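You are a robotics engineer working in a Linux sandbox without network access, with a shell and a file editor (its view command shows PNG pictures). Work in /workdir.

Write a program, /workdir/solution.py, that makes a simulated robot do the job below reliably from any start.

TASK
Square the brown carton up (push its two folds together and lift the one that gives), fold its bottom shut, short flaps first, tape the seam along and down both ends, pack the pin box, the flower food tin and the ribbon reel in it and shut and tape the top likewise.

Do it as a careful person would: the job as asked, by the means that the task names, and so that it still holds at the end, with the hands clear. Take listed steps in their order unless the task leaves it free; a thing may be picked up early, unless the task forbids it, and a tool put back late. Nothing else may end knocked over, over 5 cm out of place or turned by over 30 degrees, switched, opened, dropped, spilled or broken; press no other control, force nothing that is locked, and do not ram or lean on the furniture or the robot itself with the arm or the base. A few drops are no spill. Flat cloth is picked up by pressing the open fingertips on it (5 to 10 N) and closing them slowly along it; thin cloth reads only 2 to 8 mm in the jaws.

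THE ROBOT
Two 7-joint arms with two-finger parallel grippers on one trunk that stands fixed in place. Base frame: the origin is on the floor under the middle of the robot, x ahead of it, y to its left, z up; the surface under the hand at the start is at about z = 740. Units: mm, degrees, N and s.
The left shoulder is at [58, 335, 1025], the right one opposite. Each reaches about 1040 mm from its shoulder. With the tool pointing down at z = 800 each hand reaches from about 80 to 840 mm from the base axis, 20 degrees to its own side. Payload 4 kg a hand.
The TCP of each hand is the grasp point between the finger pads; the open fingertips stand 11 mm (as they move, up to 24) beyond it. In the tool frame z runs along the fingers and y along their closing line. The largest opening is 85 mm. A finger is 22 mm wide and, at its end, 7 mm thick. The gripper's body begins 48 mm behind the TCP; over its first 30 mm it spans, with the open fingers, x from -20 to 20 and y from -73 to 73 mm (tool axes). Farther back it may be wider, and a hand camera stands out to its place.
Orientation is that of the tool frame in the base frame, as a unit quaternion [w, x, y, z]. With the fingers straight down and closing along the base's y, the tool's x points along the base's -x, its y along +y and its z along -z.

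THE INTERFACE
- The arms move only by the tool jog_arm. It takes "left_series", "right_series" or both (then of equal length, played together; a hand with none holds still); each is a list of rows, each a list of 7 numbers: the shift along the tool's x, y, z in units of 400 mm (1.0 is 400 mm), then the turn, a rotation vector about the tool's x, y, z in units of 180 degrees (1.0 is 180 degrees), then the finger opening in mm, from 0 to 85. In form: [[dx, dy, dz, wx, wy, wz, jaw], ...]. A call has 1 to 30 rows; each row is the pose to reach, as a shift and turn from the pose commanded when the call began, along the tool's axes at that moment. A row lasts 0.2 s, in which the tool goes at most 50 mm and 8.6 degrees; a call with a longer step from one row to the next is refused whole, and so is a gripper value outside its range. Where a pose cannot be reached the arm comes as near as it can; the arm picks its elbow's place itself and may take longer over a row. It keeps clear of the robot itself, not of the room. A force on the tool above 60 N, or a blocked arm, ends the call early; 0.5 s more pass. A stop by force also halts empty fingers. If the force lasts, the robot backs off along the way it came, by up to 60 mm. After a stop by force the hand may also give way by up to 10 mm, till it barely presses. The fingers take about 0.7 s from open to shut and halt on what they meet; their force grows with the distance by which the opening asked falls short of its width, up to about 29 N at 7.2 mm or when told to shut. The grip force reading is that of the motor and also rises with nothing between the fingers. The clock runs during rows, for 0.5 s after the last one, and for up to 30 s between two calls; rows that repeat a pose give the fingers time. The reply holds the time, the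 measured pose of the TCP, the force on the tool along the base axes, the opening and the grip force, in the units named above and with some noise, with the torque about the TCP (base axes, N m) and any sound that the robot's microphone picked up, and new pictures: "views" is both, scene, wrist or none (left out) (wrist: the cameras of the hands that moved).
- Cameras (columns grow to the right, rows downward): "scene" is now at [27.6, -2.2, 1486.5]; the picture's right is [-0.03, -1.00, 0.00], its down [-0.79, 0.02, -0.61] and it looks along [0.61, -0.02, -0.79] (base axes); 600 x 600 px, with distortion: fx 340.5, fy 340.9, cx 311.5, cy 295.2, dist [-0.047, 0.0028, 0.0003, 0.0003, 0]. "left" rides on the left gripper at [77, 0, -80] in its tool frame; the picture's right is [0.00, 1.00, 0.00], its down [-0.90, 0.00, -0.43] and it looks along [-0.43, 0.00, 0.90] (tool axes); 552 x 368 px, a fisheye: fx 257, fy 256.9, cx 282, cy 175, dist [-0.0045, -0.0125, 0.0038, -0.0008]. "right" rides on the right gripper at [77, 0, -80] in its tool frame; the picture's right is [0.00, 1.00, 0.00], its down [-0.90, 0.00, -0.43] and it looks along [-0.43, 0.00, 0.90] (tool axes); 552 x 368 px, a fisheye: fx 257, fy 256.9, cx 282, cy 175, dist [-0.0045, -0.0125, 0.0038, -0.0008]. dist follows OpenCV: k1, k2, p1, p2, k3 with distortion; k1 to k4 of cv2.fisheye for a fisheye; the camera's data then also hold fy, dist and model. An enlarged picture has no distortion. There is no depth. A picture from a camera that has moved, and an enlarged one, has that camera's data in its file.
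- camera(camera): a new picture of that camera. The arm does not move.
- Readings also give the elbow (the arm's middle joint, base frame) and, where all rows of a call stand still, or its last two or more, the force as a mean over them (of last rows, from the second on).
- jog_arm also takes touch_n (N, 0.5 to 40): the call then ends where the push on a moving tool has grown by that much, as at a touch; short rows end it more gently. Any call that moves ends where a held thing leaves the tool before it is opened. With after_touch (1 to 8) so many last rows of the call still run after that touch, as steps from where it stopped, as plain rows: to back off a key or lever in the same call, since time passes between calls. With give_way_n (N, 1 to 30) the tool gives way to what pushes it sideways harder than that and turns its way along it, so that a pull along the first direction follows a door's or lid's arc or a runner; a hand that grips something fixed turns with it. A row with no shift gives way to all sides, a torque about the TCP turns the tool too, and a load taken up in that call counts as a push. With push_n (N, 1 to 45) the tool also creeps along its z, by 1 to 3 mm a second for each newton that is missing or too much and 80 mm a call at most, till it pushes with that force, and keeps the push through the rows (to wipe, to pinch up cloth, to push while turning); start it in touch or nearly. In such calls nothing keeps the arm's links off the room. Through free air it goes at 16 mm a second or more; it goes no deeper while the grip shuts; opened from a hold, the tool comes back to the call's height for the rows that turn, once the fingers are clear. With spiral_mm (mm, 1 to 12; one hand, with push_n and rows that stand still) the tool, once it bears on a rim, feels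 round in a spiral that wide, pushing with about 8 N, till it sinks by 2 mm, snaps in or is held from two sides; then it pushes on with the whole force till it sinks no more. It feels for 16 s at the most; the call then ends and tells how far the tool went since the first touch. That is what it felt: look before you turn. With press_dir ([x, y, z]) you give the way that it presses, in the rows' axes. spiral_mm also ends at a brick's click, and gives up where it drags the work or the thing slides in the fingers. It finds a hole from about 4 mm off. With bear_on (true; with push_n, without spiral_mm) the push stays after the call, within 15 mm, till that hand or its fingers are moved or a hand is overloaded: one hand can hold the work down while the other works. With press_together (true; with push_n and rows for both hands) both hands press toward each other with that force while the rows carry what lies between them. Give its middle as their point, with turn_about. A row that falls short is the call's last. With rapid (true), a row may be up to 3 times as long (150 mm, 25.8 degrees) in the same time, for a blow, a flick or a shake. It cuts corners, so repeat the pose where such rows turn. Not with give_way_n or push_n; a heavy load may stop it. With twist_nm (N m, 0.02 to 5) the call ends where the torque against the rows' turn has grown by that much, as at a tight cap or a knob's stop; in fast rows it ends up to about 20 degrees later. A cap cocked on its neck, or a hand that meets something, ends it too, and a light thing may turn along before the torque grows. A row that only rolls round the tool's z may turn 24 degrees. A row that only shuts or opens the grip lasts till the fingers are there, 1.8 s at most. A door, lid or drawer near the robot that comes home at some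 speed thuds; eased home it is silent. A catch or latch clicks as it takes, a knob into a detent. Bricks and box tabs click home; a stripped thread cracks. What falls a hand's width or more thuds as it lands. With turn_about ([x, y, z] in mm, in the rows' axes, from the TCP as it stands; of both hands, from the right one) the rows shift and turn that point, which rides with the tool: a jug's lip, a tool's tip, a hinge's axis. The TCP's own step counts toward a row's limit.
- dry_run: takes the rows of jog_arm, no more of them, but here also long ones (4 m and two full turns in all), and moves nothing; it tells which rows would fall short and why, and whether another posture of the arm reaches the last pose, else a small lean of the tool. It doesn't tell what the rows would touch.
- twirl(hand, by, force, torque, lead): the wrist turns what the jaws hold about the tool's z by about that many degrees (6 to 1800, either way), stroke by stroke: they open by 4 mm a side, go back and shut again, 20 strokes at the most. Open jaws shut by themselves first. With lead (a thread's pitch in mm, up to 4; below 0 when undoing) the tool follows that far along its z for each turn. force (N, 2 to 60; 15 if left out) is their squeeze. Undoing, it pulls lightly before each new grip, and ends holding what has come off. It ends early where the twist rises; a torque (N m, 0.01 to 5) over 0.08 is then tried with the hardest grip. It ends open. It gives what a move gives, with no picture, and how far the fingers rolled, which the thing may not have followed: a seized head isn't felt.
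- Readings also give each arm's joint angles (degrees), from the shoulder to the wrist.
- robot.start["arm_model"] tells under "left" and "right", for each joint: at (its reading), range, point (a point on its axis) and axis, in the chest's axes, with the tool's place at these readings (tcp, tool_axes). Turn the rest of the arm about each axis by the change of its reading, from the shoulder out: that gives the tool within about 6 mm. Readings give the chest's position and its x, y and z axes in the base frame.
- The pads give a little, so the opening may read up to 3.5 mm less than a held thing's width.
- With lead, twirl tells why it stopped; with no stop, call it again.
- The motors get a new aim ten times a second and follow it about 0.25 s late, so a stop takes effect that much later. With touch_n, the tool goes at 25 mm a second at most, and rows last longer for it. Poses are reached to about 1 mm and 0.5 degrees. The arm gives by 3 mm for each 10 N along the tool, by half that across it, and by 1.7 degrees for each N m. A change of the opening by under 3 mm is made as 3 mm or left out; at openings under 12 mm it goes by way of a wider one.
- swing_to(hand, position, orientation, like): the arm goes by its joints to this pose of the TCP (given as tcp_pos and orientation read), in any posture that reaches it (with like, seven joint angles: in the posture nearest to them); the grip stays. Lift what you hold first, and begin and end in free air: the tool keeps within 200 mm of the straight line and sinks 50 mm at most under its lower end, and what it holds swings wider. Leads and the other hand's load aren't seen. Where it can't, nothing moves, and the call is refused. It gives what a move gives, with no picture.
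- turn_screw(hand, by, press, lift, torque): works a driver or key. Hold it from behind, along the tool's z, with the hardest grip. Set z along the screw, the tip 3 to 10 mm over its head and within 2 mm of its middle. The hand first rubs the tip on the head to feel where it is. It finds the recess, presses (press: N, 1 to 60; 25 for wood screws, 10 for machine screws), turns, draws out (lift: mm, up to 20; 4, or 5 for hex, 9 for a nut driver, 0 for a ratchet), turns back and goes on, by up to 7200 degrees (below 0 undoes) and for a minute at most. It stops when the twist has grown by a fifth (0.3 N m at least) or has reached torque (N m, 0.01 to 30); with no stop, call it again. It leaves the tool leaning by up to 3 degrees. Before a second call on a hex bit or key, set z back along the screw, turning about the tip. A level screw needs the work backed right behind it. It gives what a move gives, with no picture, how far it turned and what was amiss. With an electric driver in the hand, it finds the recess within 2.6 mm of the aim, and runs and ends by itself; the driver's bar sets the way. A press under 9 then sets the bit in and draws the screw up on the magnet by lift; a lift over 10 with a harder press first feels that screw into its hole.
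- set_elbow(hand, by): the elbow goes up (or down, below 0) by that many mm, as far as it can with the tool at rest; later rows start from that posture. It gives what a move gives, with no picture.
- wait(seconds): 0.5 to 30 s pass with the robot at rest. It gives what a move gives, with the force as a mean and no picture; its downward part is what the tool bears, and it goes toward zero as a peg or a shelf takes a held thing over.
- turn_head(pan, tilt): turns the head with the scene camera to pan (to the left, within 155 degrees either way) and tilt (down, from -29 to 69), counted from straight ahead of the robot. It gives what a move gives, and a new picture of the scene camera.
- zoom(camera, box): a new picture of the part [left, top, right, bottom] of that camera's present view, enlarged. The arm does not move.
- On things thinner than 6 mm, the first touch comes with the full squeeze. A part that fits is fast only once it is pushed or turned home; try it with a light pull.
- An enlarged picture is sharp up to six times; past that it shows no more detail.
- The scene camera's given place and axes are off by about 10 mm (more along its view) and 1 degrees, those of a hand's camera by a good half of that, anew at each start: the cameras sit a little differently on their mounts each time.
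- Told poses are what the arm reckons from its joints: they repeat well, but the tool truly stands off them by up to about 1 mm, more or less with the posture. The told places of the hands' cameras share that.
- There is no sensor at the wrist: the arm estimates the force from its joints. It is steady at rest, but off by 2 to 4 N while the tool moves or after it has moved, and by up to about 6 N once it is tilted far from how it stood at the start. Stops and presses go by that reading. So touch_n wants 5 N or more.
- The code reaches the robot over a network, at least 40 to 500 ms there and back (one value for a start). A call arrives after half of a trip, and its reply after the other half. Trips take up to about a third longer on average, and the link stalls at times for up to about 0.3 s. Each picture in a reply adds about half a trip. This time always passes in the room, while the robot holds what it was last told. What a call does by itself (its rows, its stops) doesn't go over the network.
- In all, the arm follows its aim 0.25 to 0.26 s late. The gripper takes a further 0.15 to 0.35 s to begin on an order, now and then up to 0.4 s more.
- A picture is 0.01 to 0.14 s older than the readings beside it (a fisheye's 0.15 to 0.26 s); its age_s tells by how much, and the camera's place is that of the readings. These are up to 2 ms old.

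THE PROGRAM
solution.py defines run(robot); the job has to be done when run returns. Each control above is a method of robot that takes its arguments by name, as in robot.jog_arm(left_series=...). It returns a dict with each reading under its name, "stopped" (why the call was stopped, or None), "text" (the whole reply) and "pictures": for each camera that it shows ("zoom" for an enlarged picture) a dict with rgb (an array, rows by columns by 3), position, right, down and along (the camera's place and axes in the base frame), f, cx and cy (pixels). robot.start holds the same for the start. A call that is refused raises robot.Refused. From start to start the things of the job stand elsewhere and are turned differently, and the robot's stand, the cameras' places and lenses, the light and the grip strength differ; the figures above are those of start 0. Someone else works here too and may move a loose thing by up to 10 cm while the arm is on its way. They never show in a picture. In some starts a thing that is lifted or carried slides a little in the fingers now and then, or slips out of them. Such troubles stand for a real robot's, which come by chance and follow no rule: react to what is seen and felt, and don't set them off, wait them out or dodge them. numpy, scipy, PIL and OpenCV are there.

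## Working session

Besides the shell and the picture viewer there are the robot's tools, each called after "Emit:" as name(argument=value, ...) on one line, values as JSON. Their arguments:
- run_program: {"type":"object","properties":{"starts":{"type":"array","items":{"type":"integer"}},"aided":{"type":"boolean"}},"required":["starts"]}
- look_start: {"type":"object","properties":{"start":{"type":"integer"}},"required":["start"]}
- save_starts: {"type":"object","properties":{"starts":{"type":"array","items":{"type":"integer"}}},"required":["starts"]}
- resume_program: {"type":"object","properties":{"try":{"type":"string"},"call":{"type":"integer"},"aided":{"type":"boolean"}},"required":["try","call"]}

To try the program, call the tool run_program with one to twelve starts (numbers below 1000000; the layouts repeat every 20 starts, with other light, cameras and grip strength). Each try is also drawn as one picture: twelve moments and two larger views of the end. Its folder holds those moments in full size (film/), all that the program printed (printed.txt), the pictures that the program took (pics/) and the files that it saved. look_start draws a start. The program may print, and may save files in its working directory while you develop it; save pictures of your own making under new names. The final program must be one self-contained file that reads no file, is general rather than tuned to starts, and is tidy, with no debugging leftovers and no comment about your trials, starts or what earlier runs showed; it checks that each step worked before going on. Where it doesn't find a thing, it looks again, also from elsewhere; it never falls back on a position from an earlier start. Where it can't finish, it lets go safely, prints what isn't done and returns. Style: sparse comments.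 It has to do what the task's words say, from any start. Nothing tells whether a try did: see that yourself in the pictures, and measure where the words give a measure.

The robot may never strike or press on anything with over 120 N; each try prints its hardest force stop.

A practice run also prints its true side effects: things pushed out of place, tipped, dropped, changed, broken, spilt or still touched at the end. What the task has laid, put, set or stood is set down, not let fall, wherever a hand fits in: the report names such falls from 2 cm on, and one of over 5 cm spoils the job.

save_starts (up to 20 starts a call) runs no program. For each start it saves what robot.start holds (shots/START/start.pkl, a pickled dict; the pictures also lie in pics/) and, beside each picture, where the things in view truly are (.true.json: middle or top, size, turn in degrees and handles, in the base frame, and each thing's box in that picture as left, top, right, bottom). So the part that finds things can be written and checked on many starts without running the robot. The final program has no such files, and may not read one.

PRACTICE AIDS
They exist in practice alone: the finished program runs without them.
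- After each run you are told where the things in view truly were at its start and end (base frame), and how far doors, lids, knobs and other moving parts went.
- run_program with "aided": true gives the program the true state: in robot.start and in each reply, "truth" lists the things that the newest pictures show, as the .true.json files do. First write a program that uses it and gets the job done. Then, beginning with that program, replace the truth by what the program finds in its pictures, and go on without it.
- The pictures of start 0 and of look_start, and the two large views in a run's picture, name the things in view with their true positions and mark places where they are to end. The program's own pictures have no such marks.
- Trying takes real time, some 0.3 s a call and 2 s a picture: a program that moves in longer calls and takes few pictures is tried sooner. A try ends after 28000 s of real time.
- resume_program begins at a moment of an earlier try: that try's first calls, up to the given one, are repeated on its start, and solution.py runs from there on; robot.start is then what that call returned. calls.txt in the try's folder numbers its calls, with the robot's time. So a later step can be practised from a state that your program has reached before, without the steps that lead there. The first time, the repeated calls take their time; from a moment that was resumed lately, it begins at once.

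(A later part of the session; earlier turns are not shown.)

```bash
cd /workdir; cmp solution.py dev/prog_084.py && echo same; ls runs | tail -12; cat dev/mont.py; for s in 146 153 141 144 147 149 152 157 159; do ls runs/084_start$s/pics/*zoom.png | tail -1; done
```

```text
same
083_start122
083_start123
083_start128
084_start141
084_start144
084_start146
084_start147
084_start149
084_start152
084_start153
084_start157
084_start159
import sys,cv2,numpy as np
def mont(files,cols,w,out='/workdir/m.png',label=True):
    ims=[]
    for f in files:
        im=cv2.imread(f) if isinstance(f,str) else f
        im=cv2.resize(im,(w,int(im.shape[0]*w/im.shape[1])),interpolation=cv2.INTER_AREA if im.shape[1]>w else cv2.INTER_CUBIC)
        if label and isinstance(f,str): cv2.putText(im,f.split('/')[-1][:-4],(3,13),0,.45,(0,255,255),1)
        ims.append(im)
    rows=[]
    for i in range(0,len(ims),cols):
        r=ims[i:i+cols]; H=max(x.shape[0] for x in r)
        r=[np.pad(x,((0,H-x.shape[0]),(0,0),(0,0))) for x in r]; r+=[np.zeros_like(r[0])]*(cols-len(r))
        rows.append(np.hstack(r))
    cv2.imwrite(out,np.vstack(rows))
if __name__=='__main__': mont(sys.argv[3:],int(sys.argv[1]),int(sys.argv[2]))
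runs/084_start146/pics/402_zoom.png
runs/084_start153/pics/420_zoom.png
runs/084_start141/pics/394_zoom.png
runs/084_start144/pics/602_zoom.png
runs/084_start147/pics/398_zoom.png
runs/084_start149/pics/414_zoom.png
runs/084_start152/pics/392_zoom.png
runs/084_start157/pics/396_zoom.png
runs/084_start159/pics/432_zoom.png
```

```bash
cd /workdir; python3 dev/mont.py 3 500 $(for s in 146 153 141 144 147 149 152 157 159; do ls runs/084_start$s/pics/*zoom.png | tail -1; done); ls runs/084_start157/pics | tail -60 | tr '\n' ' '; ls runs/084_start157
```

```text
125_zoom.json 125_zoom.png 128_zoom.json 128_zoom.png 143_zoom.json 143_zoom.png 146_zoom.json 146_zoom.png 191_zoom.json 191_zoom.png 194_zoom.json 194_zoom.png 205_zoom.json 205_zoom.png 208_zoom.json 208_zoom.png 219_zoom.json 219_zoom.png 223_zoom.json 223_zoom.png 230_zoom.json 230_zoom.png 240_zoom.json 240_zoom.png 245_zoom.json 245_zoom.png 253_zoom.json 253_zoom.png 263_zoom.json 263_zoom.png 267_zoom.json 267_zoom.png 274_zoom.json 274_zoom.png 284_zoom.json 284_zoom.png 289_zoom.json 289_zoom.png 298_zoom.json 298_zoom.png 302_zoom.json 302_zoom.png 311_zoom.json 311_zoom.png 315_zoom.json 315_zoom.png 323_zoom.json 323_zoom.png 326_zoom.json 326_zoom.png 334_zoom.json 334_zoom.png 337_zoom.json 337_zoom.png 351_zoom.json 351_zoom.png 354_zoom.json 354_zoom.png 396_zoom.json 396_zoom.png calls.txt
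film
film.png
pics
printed.txt
solution.py
```

View /workdir/m.png

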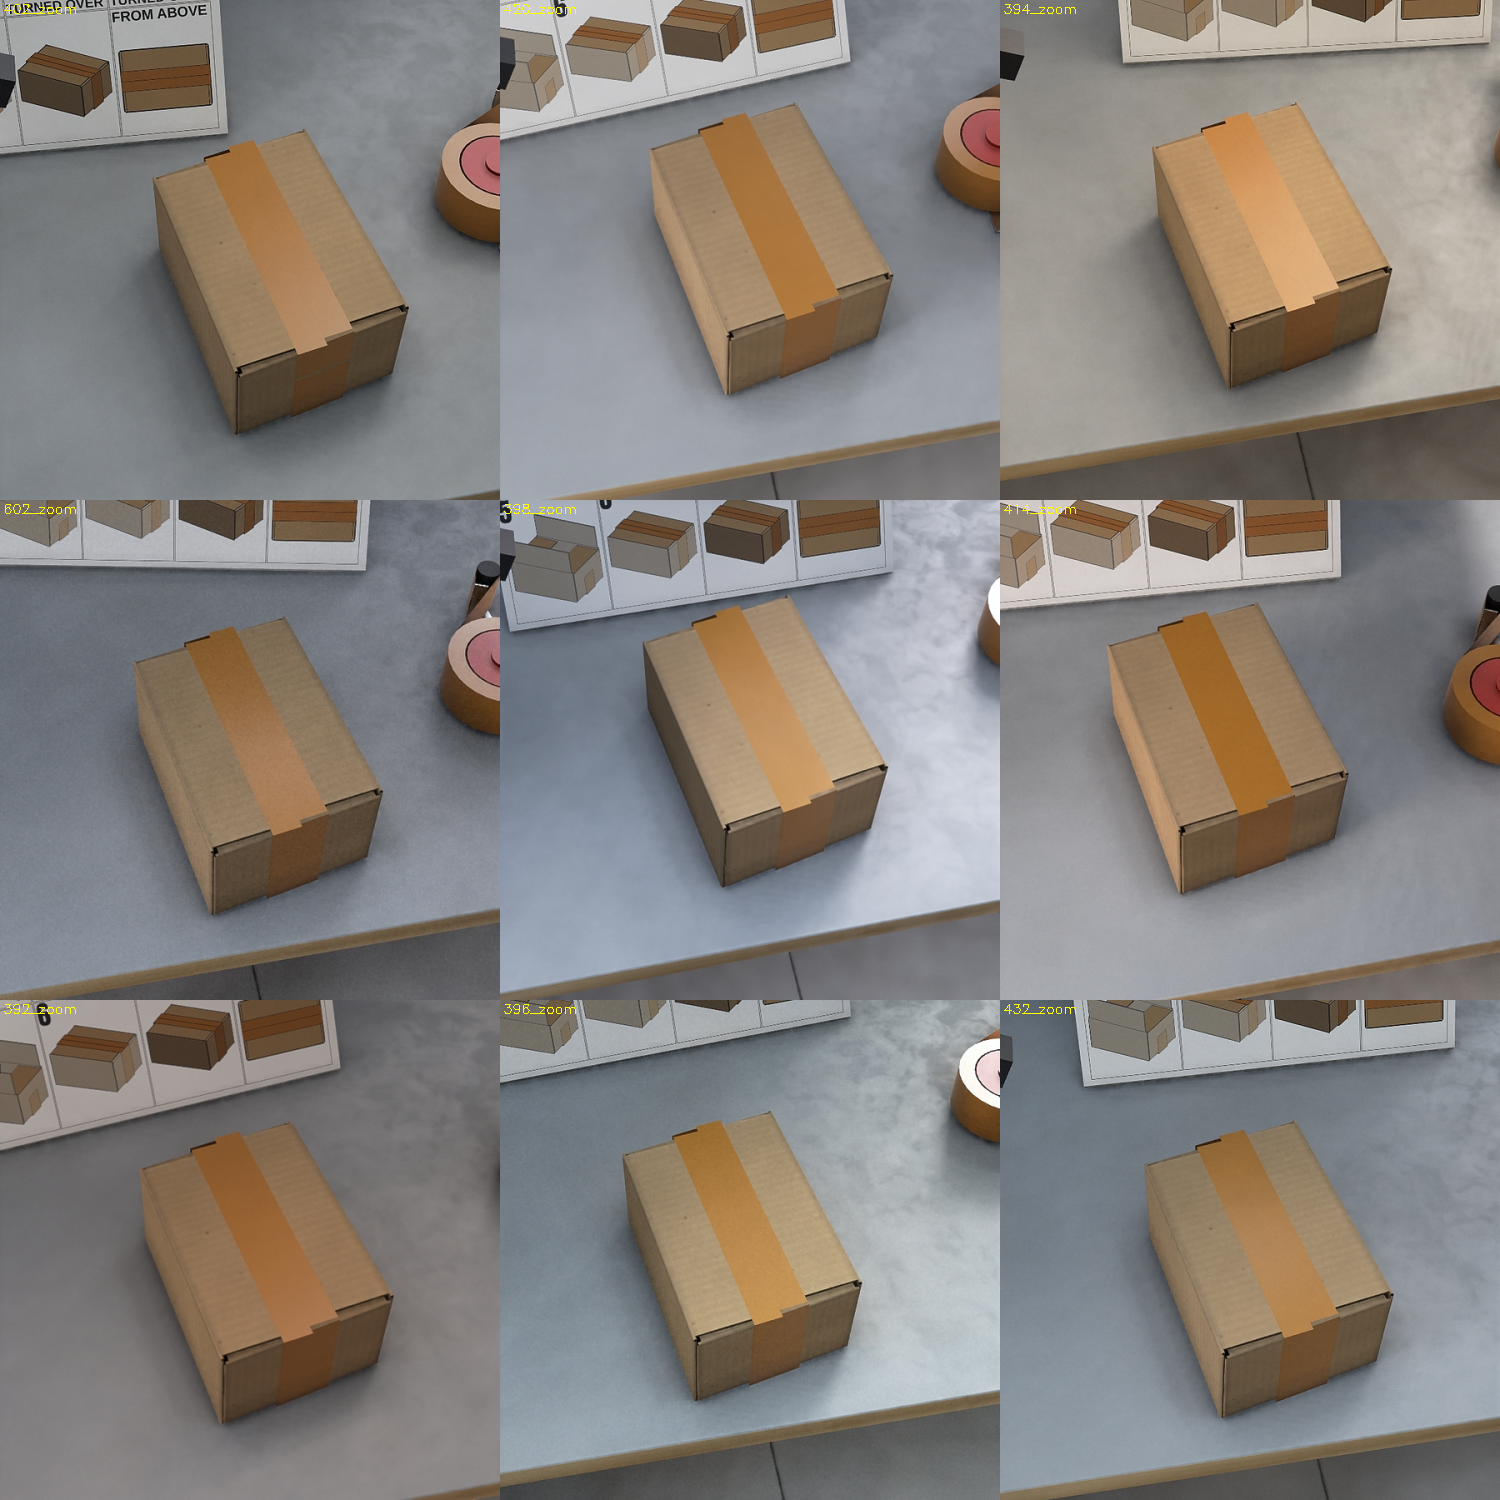

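```bash
cd /workdir; cat runs/084_start157/printed.txt | head -40; cd runs/084_start157/pics; python3 /workdir/dev/mont.py 4 400 191_zoom.png 194_zoom.png 205_zoom.png 208_zoom.png 219_zoom.png 223_zoom.png 230_zoom.png 240_zoom.png 245_zoom.png 253_zoom.png 263_zoom.png 267_zoom.png 274_zoom.png 284_zoom.png 289_zoom.png 298_zoom.png
```

```text
Done: the carton is packed and taped shut.
```

View /workdir/m.png

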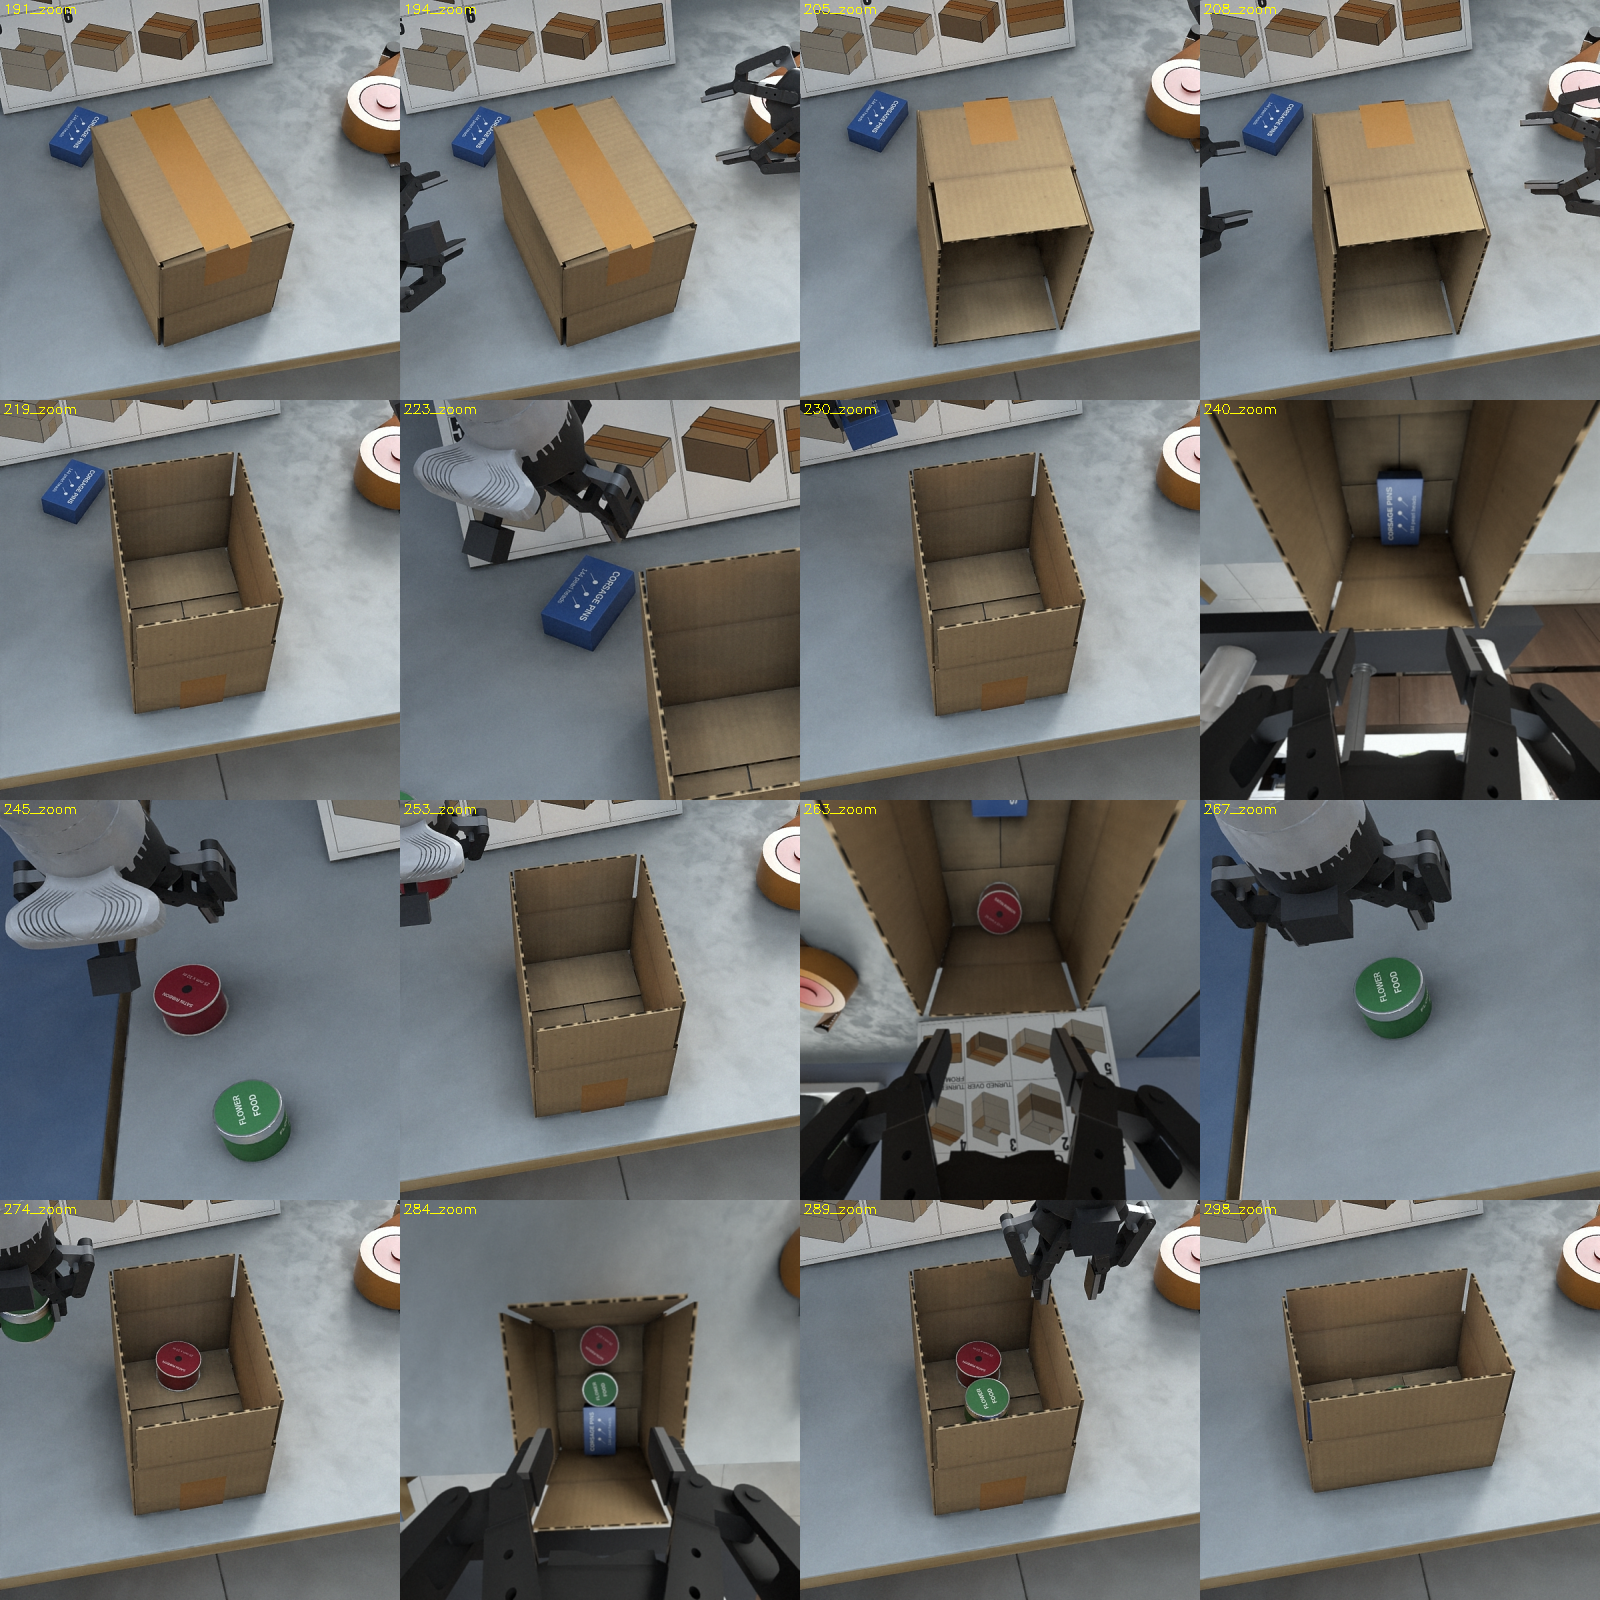

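```bash
cd /workdir; grep -n "GOODS\|def pack\|order\|slot" solution.py | head -50; sed -n '/def pack/,/^    def [a-z_]*top/p' solution.py | head -230
```

```text
421:        borders = max(1, np.sum(outer != inner))
424:            weights[colour] = np.c_[nx, ny] * sign[:, None] * min(1, blur / 3) / borders
866:        """The slots between the upper flaps of the flat carton lie off its middle, toward the short wall."""
868:        slots = np.array([(HALF_D - HALF_U, end * h, 4) for end in (BOTTOM, TOP) for h in range(60, 115, 5)])
870:        lines = [np.array([carton.middle() + (slots + X * k) @ (R @ carton.place.R).T for k in range(-5, 6)])
1647:    def pack(self, thing):
    def pack(self, thing):
        arms, stowing = self.arms, self.goods[thing]
        if thing.packed:
            return
        self.face(180)
        self.park()
        inside = partial(self.inside, stowing, self.pick(thing))

        def lift():
            return arms.pose('left').p[2] - inside(0, 0).p[2]

        def gets_down(station):
            arms.move({'left': [inside(station, min(160, lift() + 8))]}, step=15)
            return not arms.move({'left': [inside(station, 12)]}, step=5, touch_n=12) or lift() < 20

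        self.carry(thing, inside(stowing.lower, 195))
        self.locate(self.carton)
        arms.fly({'left': inside(stowing.lower, 195)})
        if any(gets_down(stowing.lower + aside) for aside in (0, -7, 7, 0)):
            arms.move({'left': [inside(stowing.slide, 12)]}, step=3, touch_n=9)
            arms.shift({'left': -Z * (lift() + 1.5)}, step=3, touch_n=7)
        elif lift() > 50:
            arms.move({'left': [inside(stowing.lower, 195)]}, step=15)
            raise Failed(f'the {thing.name} does not go in')
        arms.carrying.discard('left')
        arms.grip('left', stowing.width + 7)
        arms.shift({'left': Z * 45}, step=8)
        arms.move({'left': [inside(stowing.lower, 200, stowing.width + 7)]}, step=15)
        self.note_packed()
        self.stand_by()
        if not thing.packed:
            raise Failed(f'the {thing.name} is not in the carton')

    # ---- the whole

    def let_go(self):
        """Take the hands away upward and put back whatever they carry."""
        arms = self.arms
        arms.forget_aims()
        for hand in SIDE:
            if hand not in arms.carrying and arms.grip(hand, arms.aim[hand].jaw) > arms.aim[hand].jaw + 1.5:
                arms.grip(hand, min(85, arms.pose(hand).jaw + 12))
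        with suppress(OutOfReach):
            arms.move({hand: [shifted(pose, -pose.R[:, 2] * 12), shifted(pose, Z * max(20, 1060 - pose.p[2]))]
                       for hand, pose in arms.aim.items()}, step=20)
        with suppress(OutOfReach):
            arms.shift({hand: Y * side * max(0, 250 - side * (arms.aim[hand].p[1] + 130))
                        for hand, side in SIDE.items()})
        try:
            for hand in list(arms.carrying):
                self.set_down(hand)
        finally:
            self.park()

    def take_stock(self):
        """Find everything anew. A loose thing may be hidden, which only matters once it is wanted."""
        carton, picture = self.carton, self.eyes.overview()

        def find_again(thing):
            try:
                self.locate(thing)
            except Failed:
                self.find(thing, picture)

        if not carton.squared:
            self.measure_skew()
        find_again(carton)
        if carton.place.R[2, 1] > 0.9 and not any(carton.folds[TOP]):
            self.arms.fly({'left': holding(at_height(carton.middle(), TABLE + 230), X, -12, 0, 85)})
            self.note_packed()
            self.park()
        for thing in self.loose():
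            with suppress(Failed):
                if thing is self.gun:
                    self.find(thing, picture)
                else:
                    find_again(thing)

    def attempt(self, name, step, *arguments):
        for tries in range(TRIES):
            try:
                if tries:
                    self.let_go()
                if tries and self.edge:
                    self.take_stock()
                step(*arguments)
                return True
            except self.troubles as trouble:
                print(f'Trying to {name}: {trouble}')
        return False

    def steps(self):
        def shut(end, name):
            return [(f'fold the short {name} flaps', self.fold_short, end),
                    (f'fold the long {name} flaps', self.fold_long, end), (f'tape the {name}', self.tape, end)]

        return [('calibrate the camera', self.calibrate), ('find the things', self.survey),
                ('square the carton up', self.square), ('stand it bottom up', self.turn_up, BOTTOM),
                *shut(BOTTOM, 'bottom'), ('turn it over', self.turn_up, TOP),
                *[(f'pack the {thing.name}', self.pack, thing) for thing in self.goods],
                *shut(TOP, 'top'), ('take the hands away', self.park)]


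def run(robot):
    job = Job(robot)
    steps = job.steps()
    while steps and job.attempt(*steps[0]):
        steps.pop(0)
    if steps:
        job.attempt('let go', job.let_go)
        print('Not done:', '; '.join(step[0] for step in steps))
    else:
        print('Done: the carton is packed and taped shut.')
```

```bash
cd /workdir; grep -n "self.goods\|Stowing\|stowing" solution.py; sed -n '/^Stowing\|class Stowing/,+12p' solution.py; grep -n -B3 -A8 "self.goods = " solution.py; sed -n 1545,1646p solution.py; grep -n -i "def tin\|def reel\|def pin\|tin_model\|reel_model" -A10 solution.py | head -80
```

```text
20:Stowing = namedtuple('Stowing', 'width lower slide facing leans')
298:    return {Thing('pin box', BLUE, box, 28, halves, 180): Stowing(50, -50, -59, 1, (15, 22)),
299:            Thing('ribbon reel', RED, reel, 30, [(0, 0, 27, 30)], 0): Stowing(54, 64, 72, -1, (22, 28)),
300:            Thing('flower food tin', GREEN, tin, 40, [(0, 0, 26, 40)], 0): Stowing(52, 12, 12, 1, (-12, -25))}
755:def best_grasp(thing, stowing, posts):
759:    for yaw, lean, roll, play in product(yaws, stowing.leans, (0, -10, 10), (22, 13)):
761:        pose = holding(at_height(thing.place.p, height), direction(yaw), lean, roll, stowing.width + play)
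765:                + 2 * excess(wrist, 0, 280) + 0.03 * abs(wrist - 90 * (1 + stowing.facing))
781:        self.carton, self.gun, self.leaflet, self.goods = Carton(), Gun(), leaflet(), goods()
790:        return [self.gun] + [thing for thing in self.goods if not thing.packed]
950:            route = drag_route(start, fixed, [thing.posts() for thing in self.goods], self.edge)
951:            thing = max(self.goods, key=lambda thing: hindrance(route, thing.posts()))
1603:        arms, stowing = self.arms, self.goods[thing]
1606:            return best_grasp(thing, stowing, self.around(thing))
1608:        for other in self.goods:
1616:        if abs(arms.grip('left', 0) - stowing.width) > 6:
1638:        for thing in self.goods:
1641:    def inside(self, stowing, lean, station, lift, jaw=0):
1645:        return holding(point, away * stowing.facing, lean, 0, jaw)
1648:        arms, stowing = self.arms, self.goods[thing]
1653:        inside = partial(self.inside, stowing, self.pick(thing))
1662:        self.carry(thing, inside(stowing.lower, 195))
1664:        arms.fly({'left': inside(stowing.lower, 195)})
1665:        if any(gets_down(stowing.lower + aside) for aside in (0, -7, 7, 0)):
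1666:            arms.move({'left': [inside(stowing.slide, 12)]}, step=3, touch_n=9)
1669:            arms.move({'left': [inside(stowing.lower, 195)]}, step=15)
1672:        arms.grip('left', stowing.width + 7)
1674:        arms.move({'left': [inside(stowing.lower, 200, stowing.width + 7)]}, step=15)
1746:                *[(f'pack the {thing.name}', self.pack, thing) for thing in self.goods],
Stowing = namedtuple('Stowing', 'width lower slide facing leans')


class Failed(Exception):
    """A step did not have the result that it should have."""


class OutOfReach(Failed):
    pass


# ---------------------------------------------------------------- geometry

778-class Job:
779-    def __init__(self, robot):
780-        self.arms, self.eyes = Arms(robot), Eyes(robot)
781:        self.carton, self.gun, self.leaflet, self.goods = Carton(), Gun(), leaflet(), goods()
782-        self.troubles = Failed, robot.Refused
783-        self.edge = self.spot = None
784-        self.put_back, self.taped = {}, set()
785-        self.gun_in_hand = None
786-
787-    # ---- looking
788-
789-    def loose(self):
        arms.heard.clear()
        self.run_roller((end + 27, -TAIL, -70), (end + 57, -10, -58), (end + 72, 40, -50), step=9)
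        if 'snap' not in arms.heard:
            self.run_roller((end + 80, 120, -45), step=12)
        self.leave_lid()

    def shows_tape(self, picture, stations):
        """Whether the card along this line differs from that on both sides of it as tape does."""
        right = np.cross(Z, self.carton.seam())
        line = np.array([self.on_lid(*station) for station in stations])
        middle, *flanks = (np.log(np.median(picture.sample(picture.rgb, np.array([
            line + right * offset for offset in offsets])), (0, 1)))
            for offsets in ((-12, -6, 6, 12), (36, 40, 44), (-36, -40, -44)))
        return min(norm(middle - flank) for flank in flanks) > 0.07

    def is_taped(self, end):
        carton = self.carton
        carton.folds[end] = [90] * 4
        carton.reshape()
        picture = self.locate(carton)
        lines = [[(along, 0) for along in range(start, start + 60, 5)] for start in (-95, -30, 35)]
        lines.append([(HALF_U + BOARD, -depth) for depth in range(30, 42, 2)])
        shut = min(self.measure_folds(picture, end, (0, 2), (47, 90))) == 90
        return shut and all(self.shows_tape(picture, line) for line in lines)

    def ready_gun(self):
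        for _ in range(3):
            self.right_gun()
            self.locate(self.carton)
            self.arms.shift({'right': Z * 140})
            self.arms.fly({'right': self.roller_at(-145, 95, 5)})
            if -26 < self.measure_gun() < -4:
                return
        raise Failed('the tape gun does not hang straight')

    def tape(self, end):
        self.free_gun()
        if end not in self.taped:
            if not self.on_spot(SEAM_YAW, 13, 35):
                self.roll(0, direction(SEAM_YAW - 90))
            self.take_gun()
            self.ready_gun()
            self.lay_tape()
            self.taped.add(end)
            self.arms.shift({'right': vec(110, -200, 70)})
        elif 'right' in self.put_back:
            self.take_gun()
        if 'right' in self.put_back:
            self.set_down('right')
        self.stand_by(left=90)
        if not self.is_taped(end):
            self.taped.remove(end)
            raise Failed('the tape does not cover the seam')

    # ---- packing

    def pick(self, thing):
        """Take a thing with the left hand. Returns the hand's lean."""
        arms, stowing = self.arms, self.goods[thing]

        def grasp():
            return best_grasp(thing, stowing, self.around(thing))

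        for other in self.goods:
            if thing.symmetry and not (other.symmetry or other.packed) and clearance(grasp()[0], other.posts()) < -2:
                self.set_aside(other)
        self.approach(thing, lambda: {'left': shifted(grasp()[0], Z * 100)})
        pose, lean = grasp()
        arms.fly({'left': shifted(pose, Z * 55)})
        if arms.move({'left': [pose]}, step=5, touch_n=10):
            raise Failed(f'the fingers met the {thing.name}')
        if abs(arms.grip('left', 0) - stowing.width) > 6:
            raise Failed(f'the {thing.name} is not in the fingers')
        arms.carrying.add('left')
        self.put_back['left'] = thing, thing.place, shifted(pose, Z)
        arms.shift({'left': Z * 55}, step=12)
        return lean

    def carry(self, thing, goal):
        """Keep a thing low over the table as far as there is room, and only then rise to the goal's height."""
        start, posts = self.arms.aim['left'], self.around(thing)
        beside = goal._replace(p=at_height(goal.p + Y * 170, start.p[2]))
        way = [swept('left', start, beside, share) for share in np.linspace(0, 1, 31)[1:]]
        if way := list(takewhile(lambda pose: clearance(pose, posts) > 20, way)):
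            self.arms.fly({'left': way[-1]})
        low = self.arms.aim['left']
        self.arms.move({'left': [low._replace(p=at_height(low.p + (goal.p - low.p) * 0.1, goal.p[2]))]}, step=30)

    def note_packed(self):
        """Look into the open carton with the left hand's camera."""
        carton, picture = self.carton, self.eyes.look_from('left')
        floor = np.stack(np.meshgrid(np.arange(-92, 93, 3.), np.arange(-62, 63, 3.), 0), -1)[:, :, 0]
        floor = floor @ frame(Z, carton.seam()).T + at_height(carton.middle(), TABLE + 35)
        for thing in self.goods:
            thing.packed |= picture.sample(picture.mask(thing.colour), floor).mean() > 0.025

    def inside(self, stowing, lean, station, lift, jaw=0):
        """The left hand holding a thing so high over the carton's floor."""
        away = -self.carton.seam()
        point = at_height(self.carton.middle(), TABLE + 2 * BOARD + 0.5 + GRASP_HEIGHT + lift) + away * station
        return holding(point, away * stowing.facing, lean, 0, jaw)

1171:        def pinch(share, lift=0, jaw=0):
1172-            p, R = carton.middle(), carton.place.R
1173-            out = rot(Z, by * share) @ toward(R[:, 2], flap)
1174-            point = p + (at_height(self.spot, p[2]) - p) * share + out * (HALF_D + BOARD / 2)
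1175-            along = toward(np.cross(Z, out), direction(yaw + by * share))
1176-            return Pose(point + Z * (HINGE['long'] + FLAP - 8 + lift), frame(-Z, -along), jaw)
1177-
1178-        self.stand_by(right=yaw)
1179-        arms.move({'right': [shifted(arms.aim['right'], Z * max(0, pinch(0, 70).p[2] - arms.aim['right'].p[2]))]})
1180-        self.approach(carton, lambda: {'right': pinch(0, 70, 40)})
1181-        if arms.move({'right': [pinch(0, 40, 40), pinch(0, 0, 40)]}, step=10, touch_n=10):
```

```bash
cd /workdir; ls dev | tr '\n' ' '; echo; sed -n 283,302p solution.py; sed -n 725,776p solution.py; grep -n "GRASP_HEIGHT" solution.py | head -3; sed -n '/^def holding/,/^def /p' solution.py; sed -n '/    def set_aside/,/    def square/p' solution.py; ls shots | tr '\n' ' '
```

```text
__pycache__ build.sh ed.py fitgun.py geo.py harness.py iktape.py iktest.py inside.py joints.py lib.py mont.py parts plancheck.py prof.py prog.py prog_066.py prog_067.py prog_070.py prog_084.py scan.py solution_051.py steps.py stub.py topall.py vis.py 
    sheet = Prism(WHITE, rectangle(-210, 210, 0, 282), -1, 0, -Z * 132, frame(Z * sin(20) - X * cos(20), -Y))
    discs = [(x, y, 10, 3 * x + 15) for x in (10, 35, 60, 85) for y in range(-200, 201, 20)]
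    return Thing('leaflet', WHITE, [sheet], 264, discs, 360)


def goods():
    """Each thing to pack, its width in the jaws, and how it goes in.

    It is lowered and then slid along the seam, to stations counted from the carton's middle away from the
    robot. The hand's camera faces the same way (1) or back (-1), and the wrist leans toward it.
    """
    box = [Prism(BLUE, rectangle(-40, 40, -25, 25), -14, 14)]
    reel = [Prism(RED, circle(26.5), -15, 15)]
    tin = [Prism(GREEN, circle(24.5), -20, 20), Prism(PLAIN, circle(25.7), 10, 19.5)]
    halves = [(x, 0, 32, 28) for x in (-17, 17)]
    return {Thing('pin box', BLUE, box, 28, halves, 180): Stowing(50, -50, -59, 1, (15, 22)),
            Thing('ribbon reel', RED, reel, 30, [(0, 0, 27, 30)], 0): Stowing(54, 64, 72, -1, (22, 28)),
            Thing('flower food tin', GREEN, tin, 40, [(0, 0, 26, 40)], 0): Stowing(52, 12, 12, 1, (-12, -25))}


    """How deep the posts stand in the flat carton's way or where the hands need room at its folds."""
    return max(overlap(*route.T, FLAT_HALF, posts).max() - 12, overlap(*route[-1:].T, HANDS_HALF, posts).max())


def free_spot(thing, route, posts, edge):
    """The shift to the nearest place that is clear of other things and of the flat carton's route, if it has one."""
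    options = []
    for x, y in product(np.arange(edge + 50, 680, 15), np.arange(60, 275, 15)):
        shift = at_height((x, y), thing.place.p[2]) - thing.place.p
        moved = thing.posts() + (*shift[:2], 0, 0)
        room = (gaps(moved[:, :3] * (1, 1, 0), posts).min(1) - moved[:, 2]).min()
        in_the_way = 0 if route is None else max(0, hindrance(route, moved) + 25)
        options.append((norm(shift) + 8 * in_the_way + 4 * max(0, 50 - room), shift))
    return min(options, key=lambda option: option[0])[1]


def work_spot(posts, edge, foot):
    """Where the carton can be turned and taped: clear of the table's edge, the leaflet and loose things."""
    spots = np.stack(np.meshgrid(np.arange(470, 590, 5.), np.arange(-190, -85, 5.), TABLE), -1).reshape(-1, 3)
    cost = (3 * excess(spots[:, 0], edge + 116, foot - 209) + 0.15 * norm(spots - vec(510, -135, TABLE))
            + np.maximum(0, 175 - gaps(spots, posts).min(1)))
    return spots[cost.argmin()]


def holding(middle, camera, lean, roll, jaw):
    """The left hand's pose with this point between the pads."""
    R = rot(camera, roll) @ leaning(-camera, lean, camera)
    return Pose(middle - R[:, 2] * 8, R, jaw)


def best_grasp(thing, stowing, posts):
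    """The pose in which to take a thing, and its lean."""
    yaws = heading(thing.place.R[:, 0]) + np.arange(0, 360, thing.symmetry or 15)
    options = []
    for yaw, lean, roll, play in product(yaws, stowing.leans, (0, -10, 10), (22, 13)):
        height = TABLE + GRASP_HEIGHT + 32 * abs(sin(roll))
        pose = holding(at_height(thing.place.p, height), direction(yaw), lean, roll, stowing.width + play)
        wrist = tilt_and_yaw('left', pose.R)[1]
        room = min(clearance(shifted(pose, Z * lift), posts) for lift in (0, 40))
        cost = (1.5 * abs(roll) + 0.3 * abs(lean) - play + np.interp(room, (-50, 0, 14), (600, 28, 0))
                + 2 * excess(wrist, 0, 280) + 0.03 * abs(wrist - 90 * (1 + stowing.facing))
                + 2000 * excess(stretch('left', shifted(pose, Z * 60)), 0.42, 0.95))
        options.append((cost, pose, lean))
    return min(options, key=lambda option: option[0])[1:]


# ---------------------------------------------------------------- the job

SEAM_YAW, RIGHTING_YAW = -170, -195
TAIL = 49
TRIES = 6

675:GRASP_HEIGHT = 20
760:        height = TABLE + GRASP_HEIGHT + 32 * abs(sin(roll))
1644:        point = at_height(self.carton.middle(), TABLE + 2 * BOARD + 0.5 + GRASP_HEIGHT + lift) + away * station
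def holding(middle, camera, lean, roll, jaw):
    """The left hand's pose with this point between the pads."""
    R = rot(camera, roll) @ leaning(-camera, lean, camera)
    return Pose(middle - R[:, 2] * 8, R, jaw)


def best_grasp(thing, stowing, posts):
    def set_aside(self, thing, route=None):
        self.pick(thing)
        self.set_down('left', 60, free_spot(thing, route, self.around(thing), self.edge))

    def drag(self, route):
        def spots(stage, bearing):
            u, h = 135 * cos(bearing), 92 * sin(bearing)
            return {hand: vec(*stage[:2], TABLE + np.interp(side * u, (-HALF_U - HALF_D, -30), (7, 12)))
                    + rot(Z, stage[2]) @ vec(u, h, 0) * side for hand, side in SIDE.items()}

        def merit(bearing):
            pairs = np.array([list(spots(stage, bearing).values()) for stage in route])
            return (pairs[:, 0, 1] - pairs[:, 1, 1]).min() - 4 * excess(pairs[..., 0], self.edge + 30, 680).max()

        def hands(stage, lift):
            return {hand: touching(leaning(-Y * SIDE[hand], 12, Y * SIDE[hand]), 0, spot + Z * lift, Z)
                    for hand, spot in spots(stage, bearing).items()}

        bearing = max(range(0, 360, 10), key=merit)
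        before = self.carton.middle()
        self.stand_by(left=270, right=-270)
        self.arms.fly(hands(route[0], 70))
        self.locate(self.carton)
        if norm(self.carton.middle() - before) > 20:
            return
        self.arms.together([hands(route[0], 6)])
        self.arms.together([hands(route[0], -4)], step=4, hold=1)
        route[1:-1] = (route[:-2] + route[1:-1] + route[2:]) / 3
        lag = route[-1] - route[-2]
        beyond = route[-1] + 6 * lag / norm(lag * (1, 1, 2))
        self.arms.together([hands(stage, -4) for stage in (*route[1:], beyond)], step=14, hold=1)
        self.arms.together([hands(route[-1], 10), hands(route[-1], 120)])
        R = rot(Z, route[-1][2])
        self.carton.place = Place(vec(*route[-1][:2], self.carton.place.p[2]) - R[:, 0] * HALF_D, R)

    def at_fold(self, side, along, height, lean):
        """A hand with the inner edges of its fingertips at a line across the lying carton."""
        p, R = self.carton.place
        outward = -side * R[:, 0]
        hand = leaning(-outward, lean, outward)
        return Pose(at_height(p, TABLE + height) + R[:, 0] * along - hand @ vec(-11, 0, tip_length(70)), hand, 70)

    def opening(self, skew):
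        """The hands at the folds as the carton opens, pressing less the further it is open."""
        press = np.interp(skew, (10, 20, 30, 45, 90), (18, 13, 9, 6, 4))
        lean = np.interp(skew, (25, 75), (8, 27))
        behind = HALF_U + np.interp(skew, (10, 60, 90), (0, 2, 4))
        height = BOARD + 2 * HALF_D * sin(skew) - np.interp(skew, (30, 75), (0, 7))
        return {'left': self.at_fold(1, press - behind, 22 * sin(lean) + 0.7, lean),
                'right': self.at_fold(-1, HALF_U + 2 * HALF_D * cos(skew) + 4 * sin(skew) - press, height, 15)}

    def push_folds(self, rise):
        """Push the folds together and lift the right one. Returns whether it gave."""
        arms, carton = self.arms, self.carton

        def hands(press, lift):
            return {'left': self.at_fold(1, press - HALF_U, 3.3 + lift, 8),
                    'right': self.at_fold(-1, HALF_U + 2 * HALF_D * cos(carton.skew) - press,
                                          2 * HALF_D * sin(carton.skew) + rise + lift, 15)}

        def span():
            left, right = (arms.pose(hand).p + arms.pose(hand).R @ vec(-11, 0, tip_length(70)) for hand in SIDE)
            return norm(left - right)

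        def squeeze():
            return (arms.force('left') - arms.force('right')) @ Y

        self.approach(carton, lambda: hands(-9, 75))
        arms.together([hands(-9, 55)])
        if arms.together([hands(-8, 10)], step=5, touch_n=10):
            raise Failed('something is in the way of the fingers')
        arms.together([hands(-8, 0)], step=5)
        arms.together([hands(18, 0)], step=5, hold=2)
        if squeeze() < 20:
            raise Failed('the folds are not between the hands')
        flat = span()
        lifted = [self.opening(carton.skew + k) for k in (6, 10, 15)]
        arms.together(lifted, step=3, hold=2)
        if 300 < span() < flat - 2 and squeeze() > 12:
            return True
        arms.together(lifted[::-1] + [hands(4, 0), hands(-9, 0), hands(-9, 75)], step=8)
        return False

    def open_up(self):
        arms, carton = self.arms, self.carton
        self.stand_by(left=270, right=-270)
        if not any(self.push_folds(rise) for rise in (4.6, 6.1, 3.1)):
            raise Failed('the folds do not give')
        arms.together([self.opening(skew) for skew in range(carton.skew + 20, 90, 5)], step=8, turn=3, hold=1)
        u = carton.place.R[:, 0]
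        arms.move({'right': [shifted(self.opening(skew)['right'], u * 12) for skew in range(80, 29, -10)]}, step=15)
        arms.shift({'right': u * 50 + Z * 130})
        self.measure_skew()
        if carton.skew < 25:
            raise Failed('the carton fell flat again')

    def on_corner(self, skew, sink, lean, jaw, back=0):
        """The right hand astride the upper right corner, with one fingertip on the upper wall."""
        p, R = self.carton.place
        u = R[:, 0]
        spot = at_height(p, TABLE + 7.7 - sink) + u * (HALF_U - 35) + 2 * HALF_D * (u * cos(skew) + Z * sin(skew))
        hand = leaning(-u, lean, R[:, 1])
        return Pose(spot + (u * cos(lean) - Z * sin(lean)) * jaw / 2 - hand[:, 2] * (tip_length(jaw) + back), hand, jaw)

    def bend_over(self):
        """The folds spring back, so they are bent well past square and brought back."""
        arms, carton = self.arms, self.carton
        u = carton.place.R[:, 0]

        def pushing(skew, back=0):
            half = min(skew, 90) / 2
            jaw = 2 * (35 * sin(half) + 3.9 * cos(half))
            return self.on_corner(skew, np.interp(skew, (70, 95), (0, 9)), 90 - half, jaw, back)

        def drawing(skew, sink):
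            # Nearer upright the fingertip would fold under.
            return self.on_corner(skew, sink, np.interp(skew, (105, 130), (33, 22)), 80)

        backstop = self.opening(90)['left']
        if norm(arms.aim['left'].p - backstop.p) > 15:
            self.stand_by(left=270, right=-180)
            arms.fly({'left': shifted(backstop, Z * 90 - u * 15)})
            arms.move({'left': [shifted(backstop, -u * 12), shifted(backstop, -u * 4)]}, step=12)
        arms.fly({'right': shifted(pushing(carton.skew, 55), Z * 70)})
        arms.move({'right': [pushing(carton.skew, 45)]})
        arms.move({'right': [pushing(skew) for skew in np.linspace(carton.skew, 95, 19)]}, step=8)
        arms.move({'right': [between(pushing(95), drawing(95, 10), k) for k in np.linspace(0.1, 1, 10)]}, hold=2)
        arms.move({'left': [shifted(arms.aim['left'], Z * 10 - u * 15), shifted(arms.aim['left'], Z * 190 - u * 110)]})
        arms.move({'right': [drawing(skew, np.interp(skew, (105, 130), (10, 6))) for skew in range(98, 138, 3)]},
                  hold=50)
        arms.move({'right': [drawing(skew, 4) for skew in range(132, 89, -6)]}, hold=1)
        arms.move({'right': [drawing(90, -10), drawing(90, -90)]}, step=20)
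        self.stand_by(left=90, right=-90)
        self.measure_skew()

    def square(self):
0 1 10 11 12 13 14 15 16 17 18 19 2 3 4 5 6 7 8 9 
```

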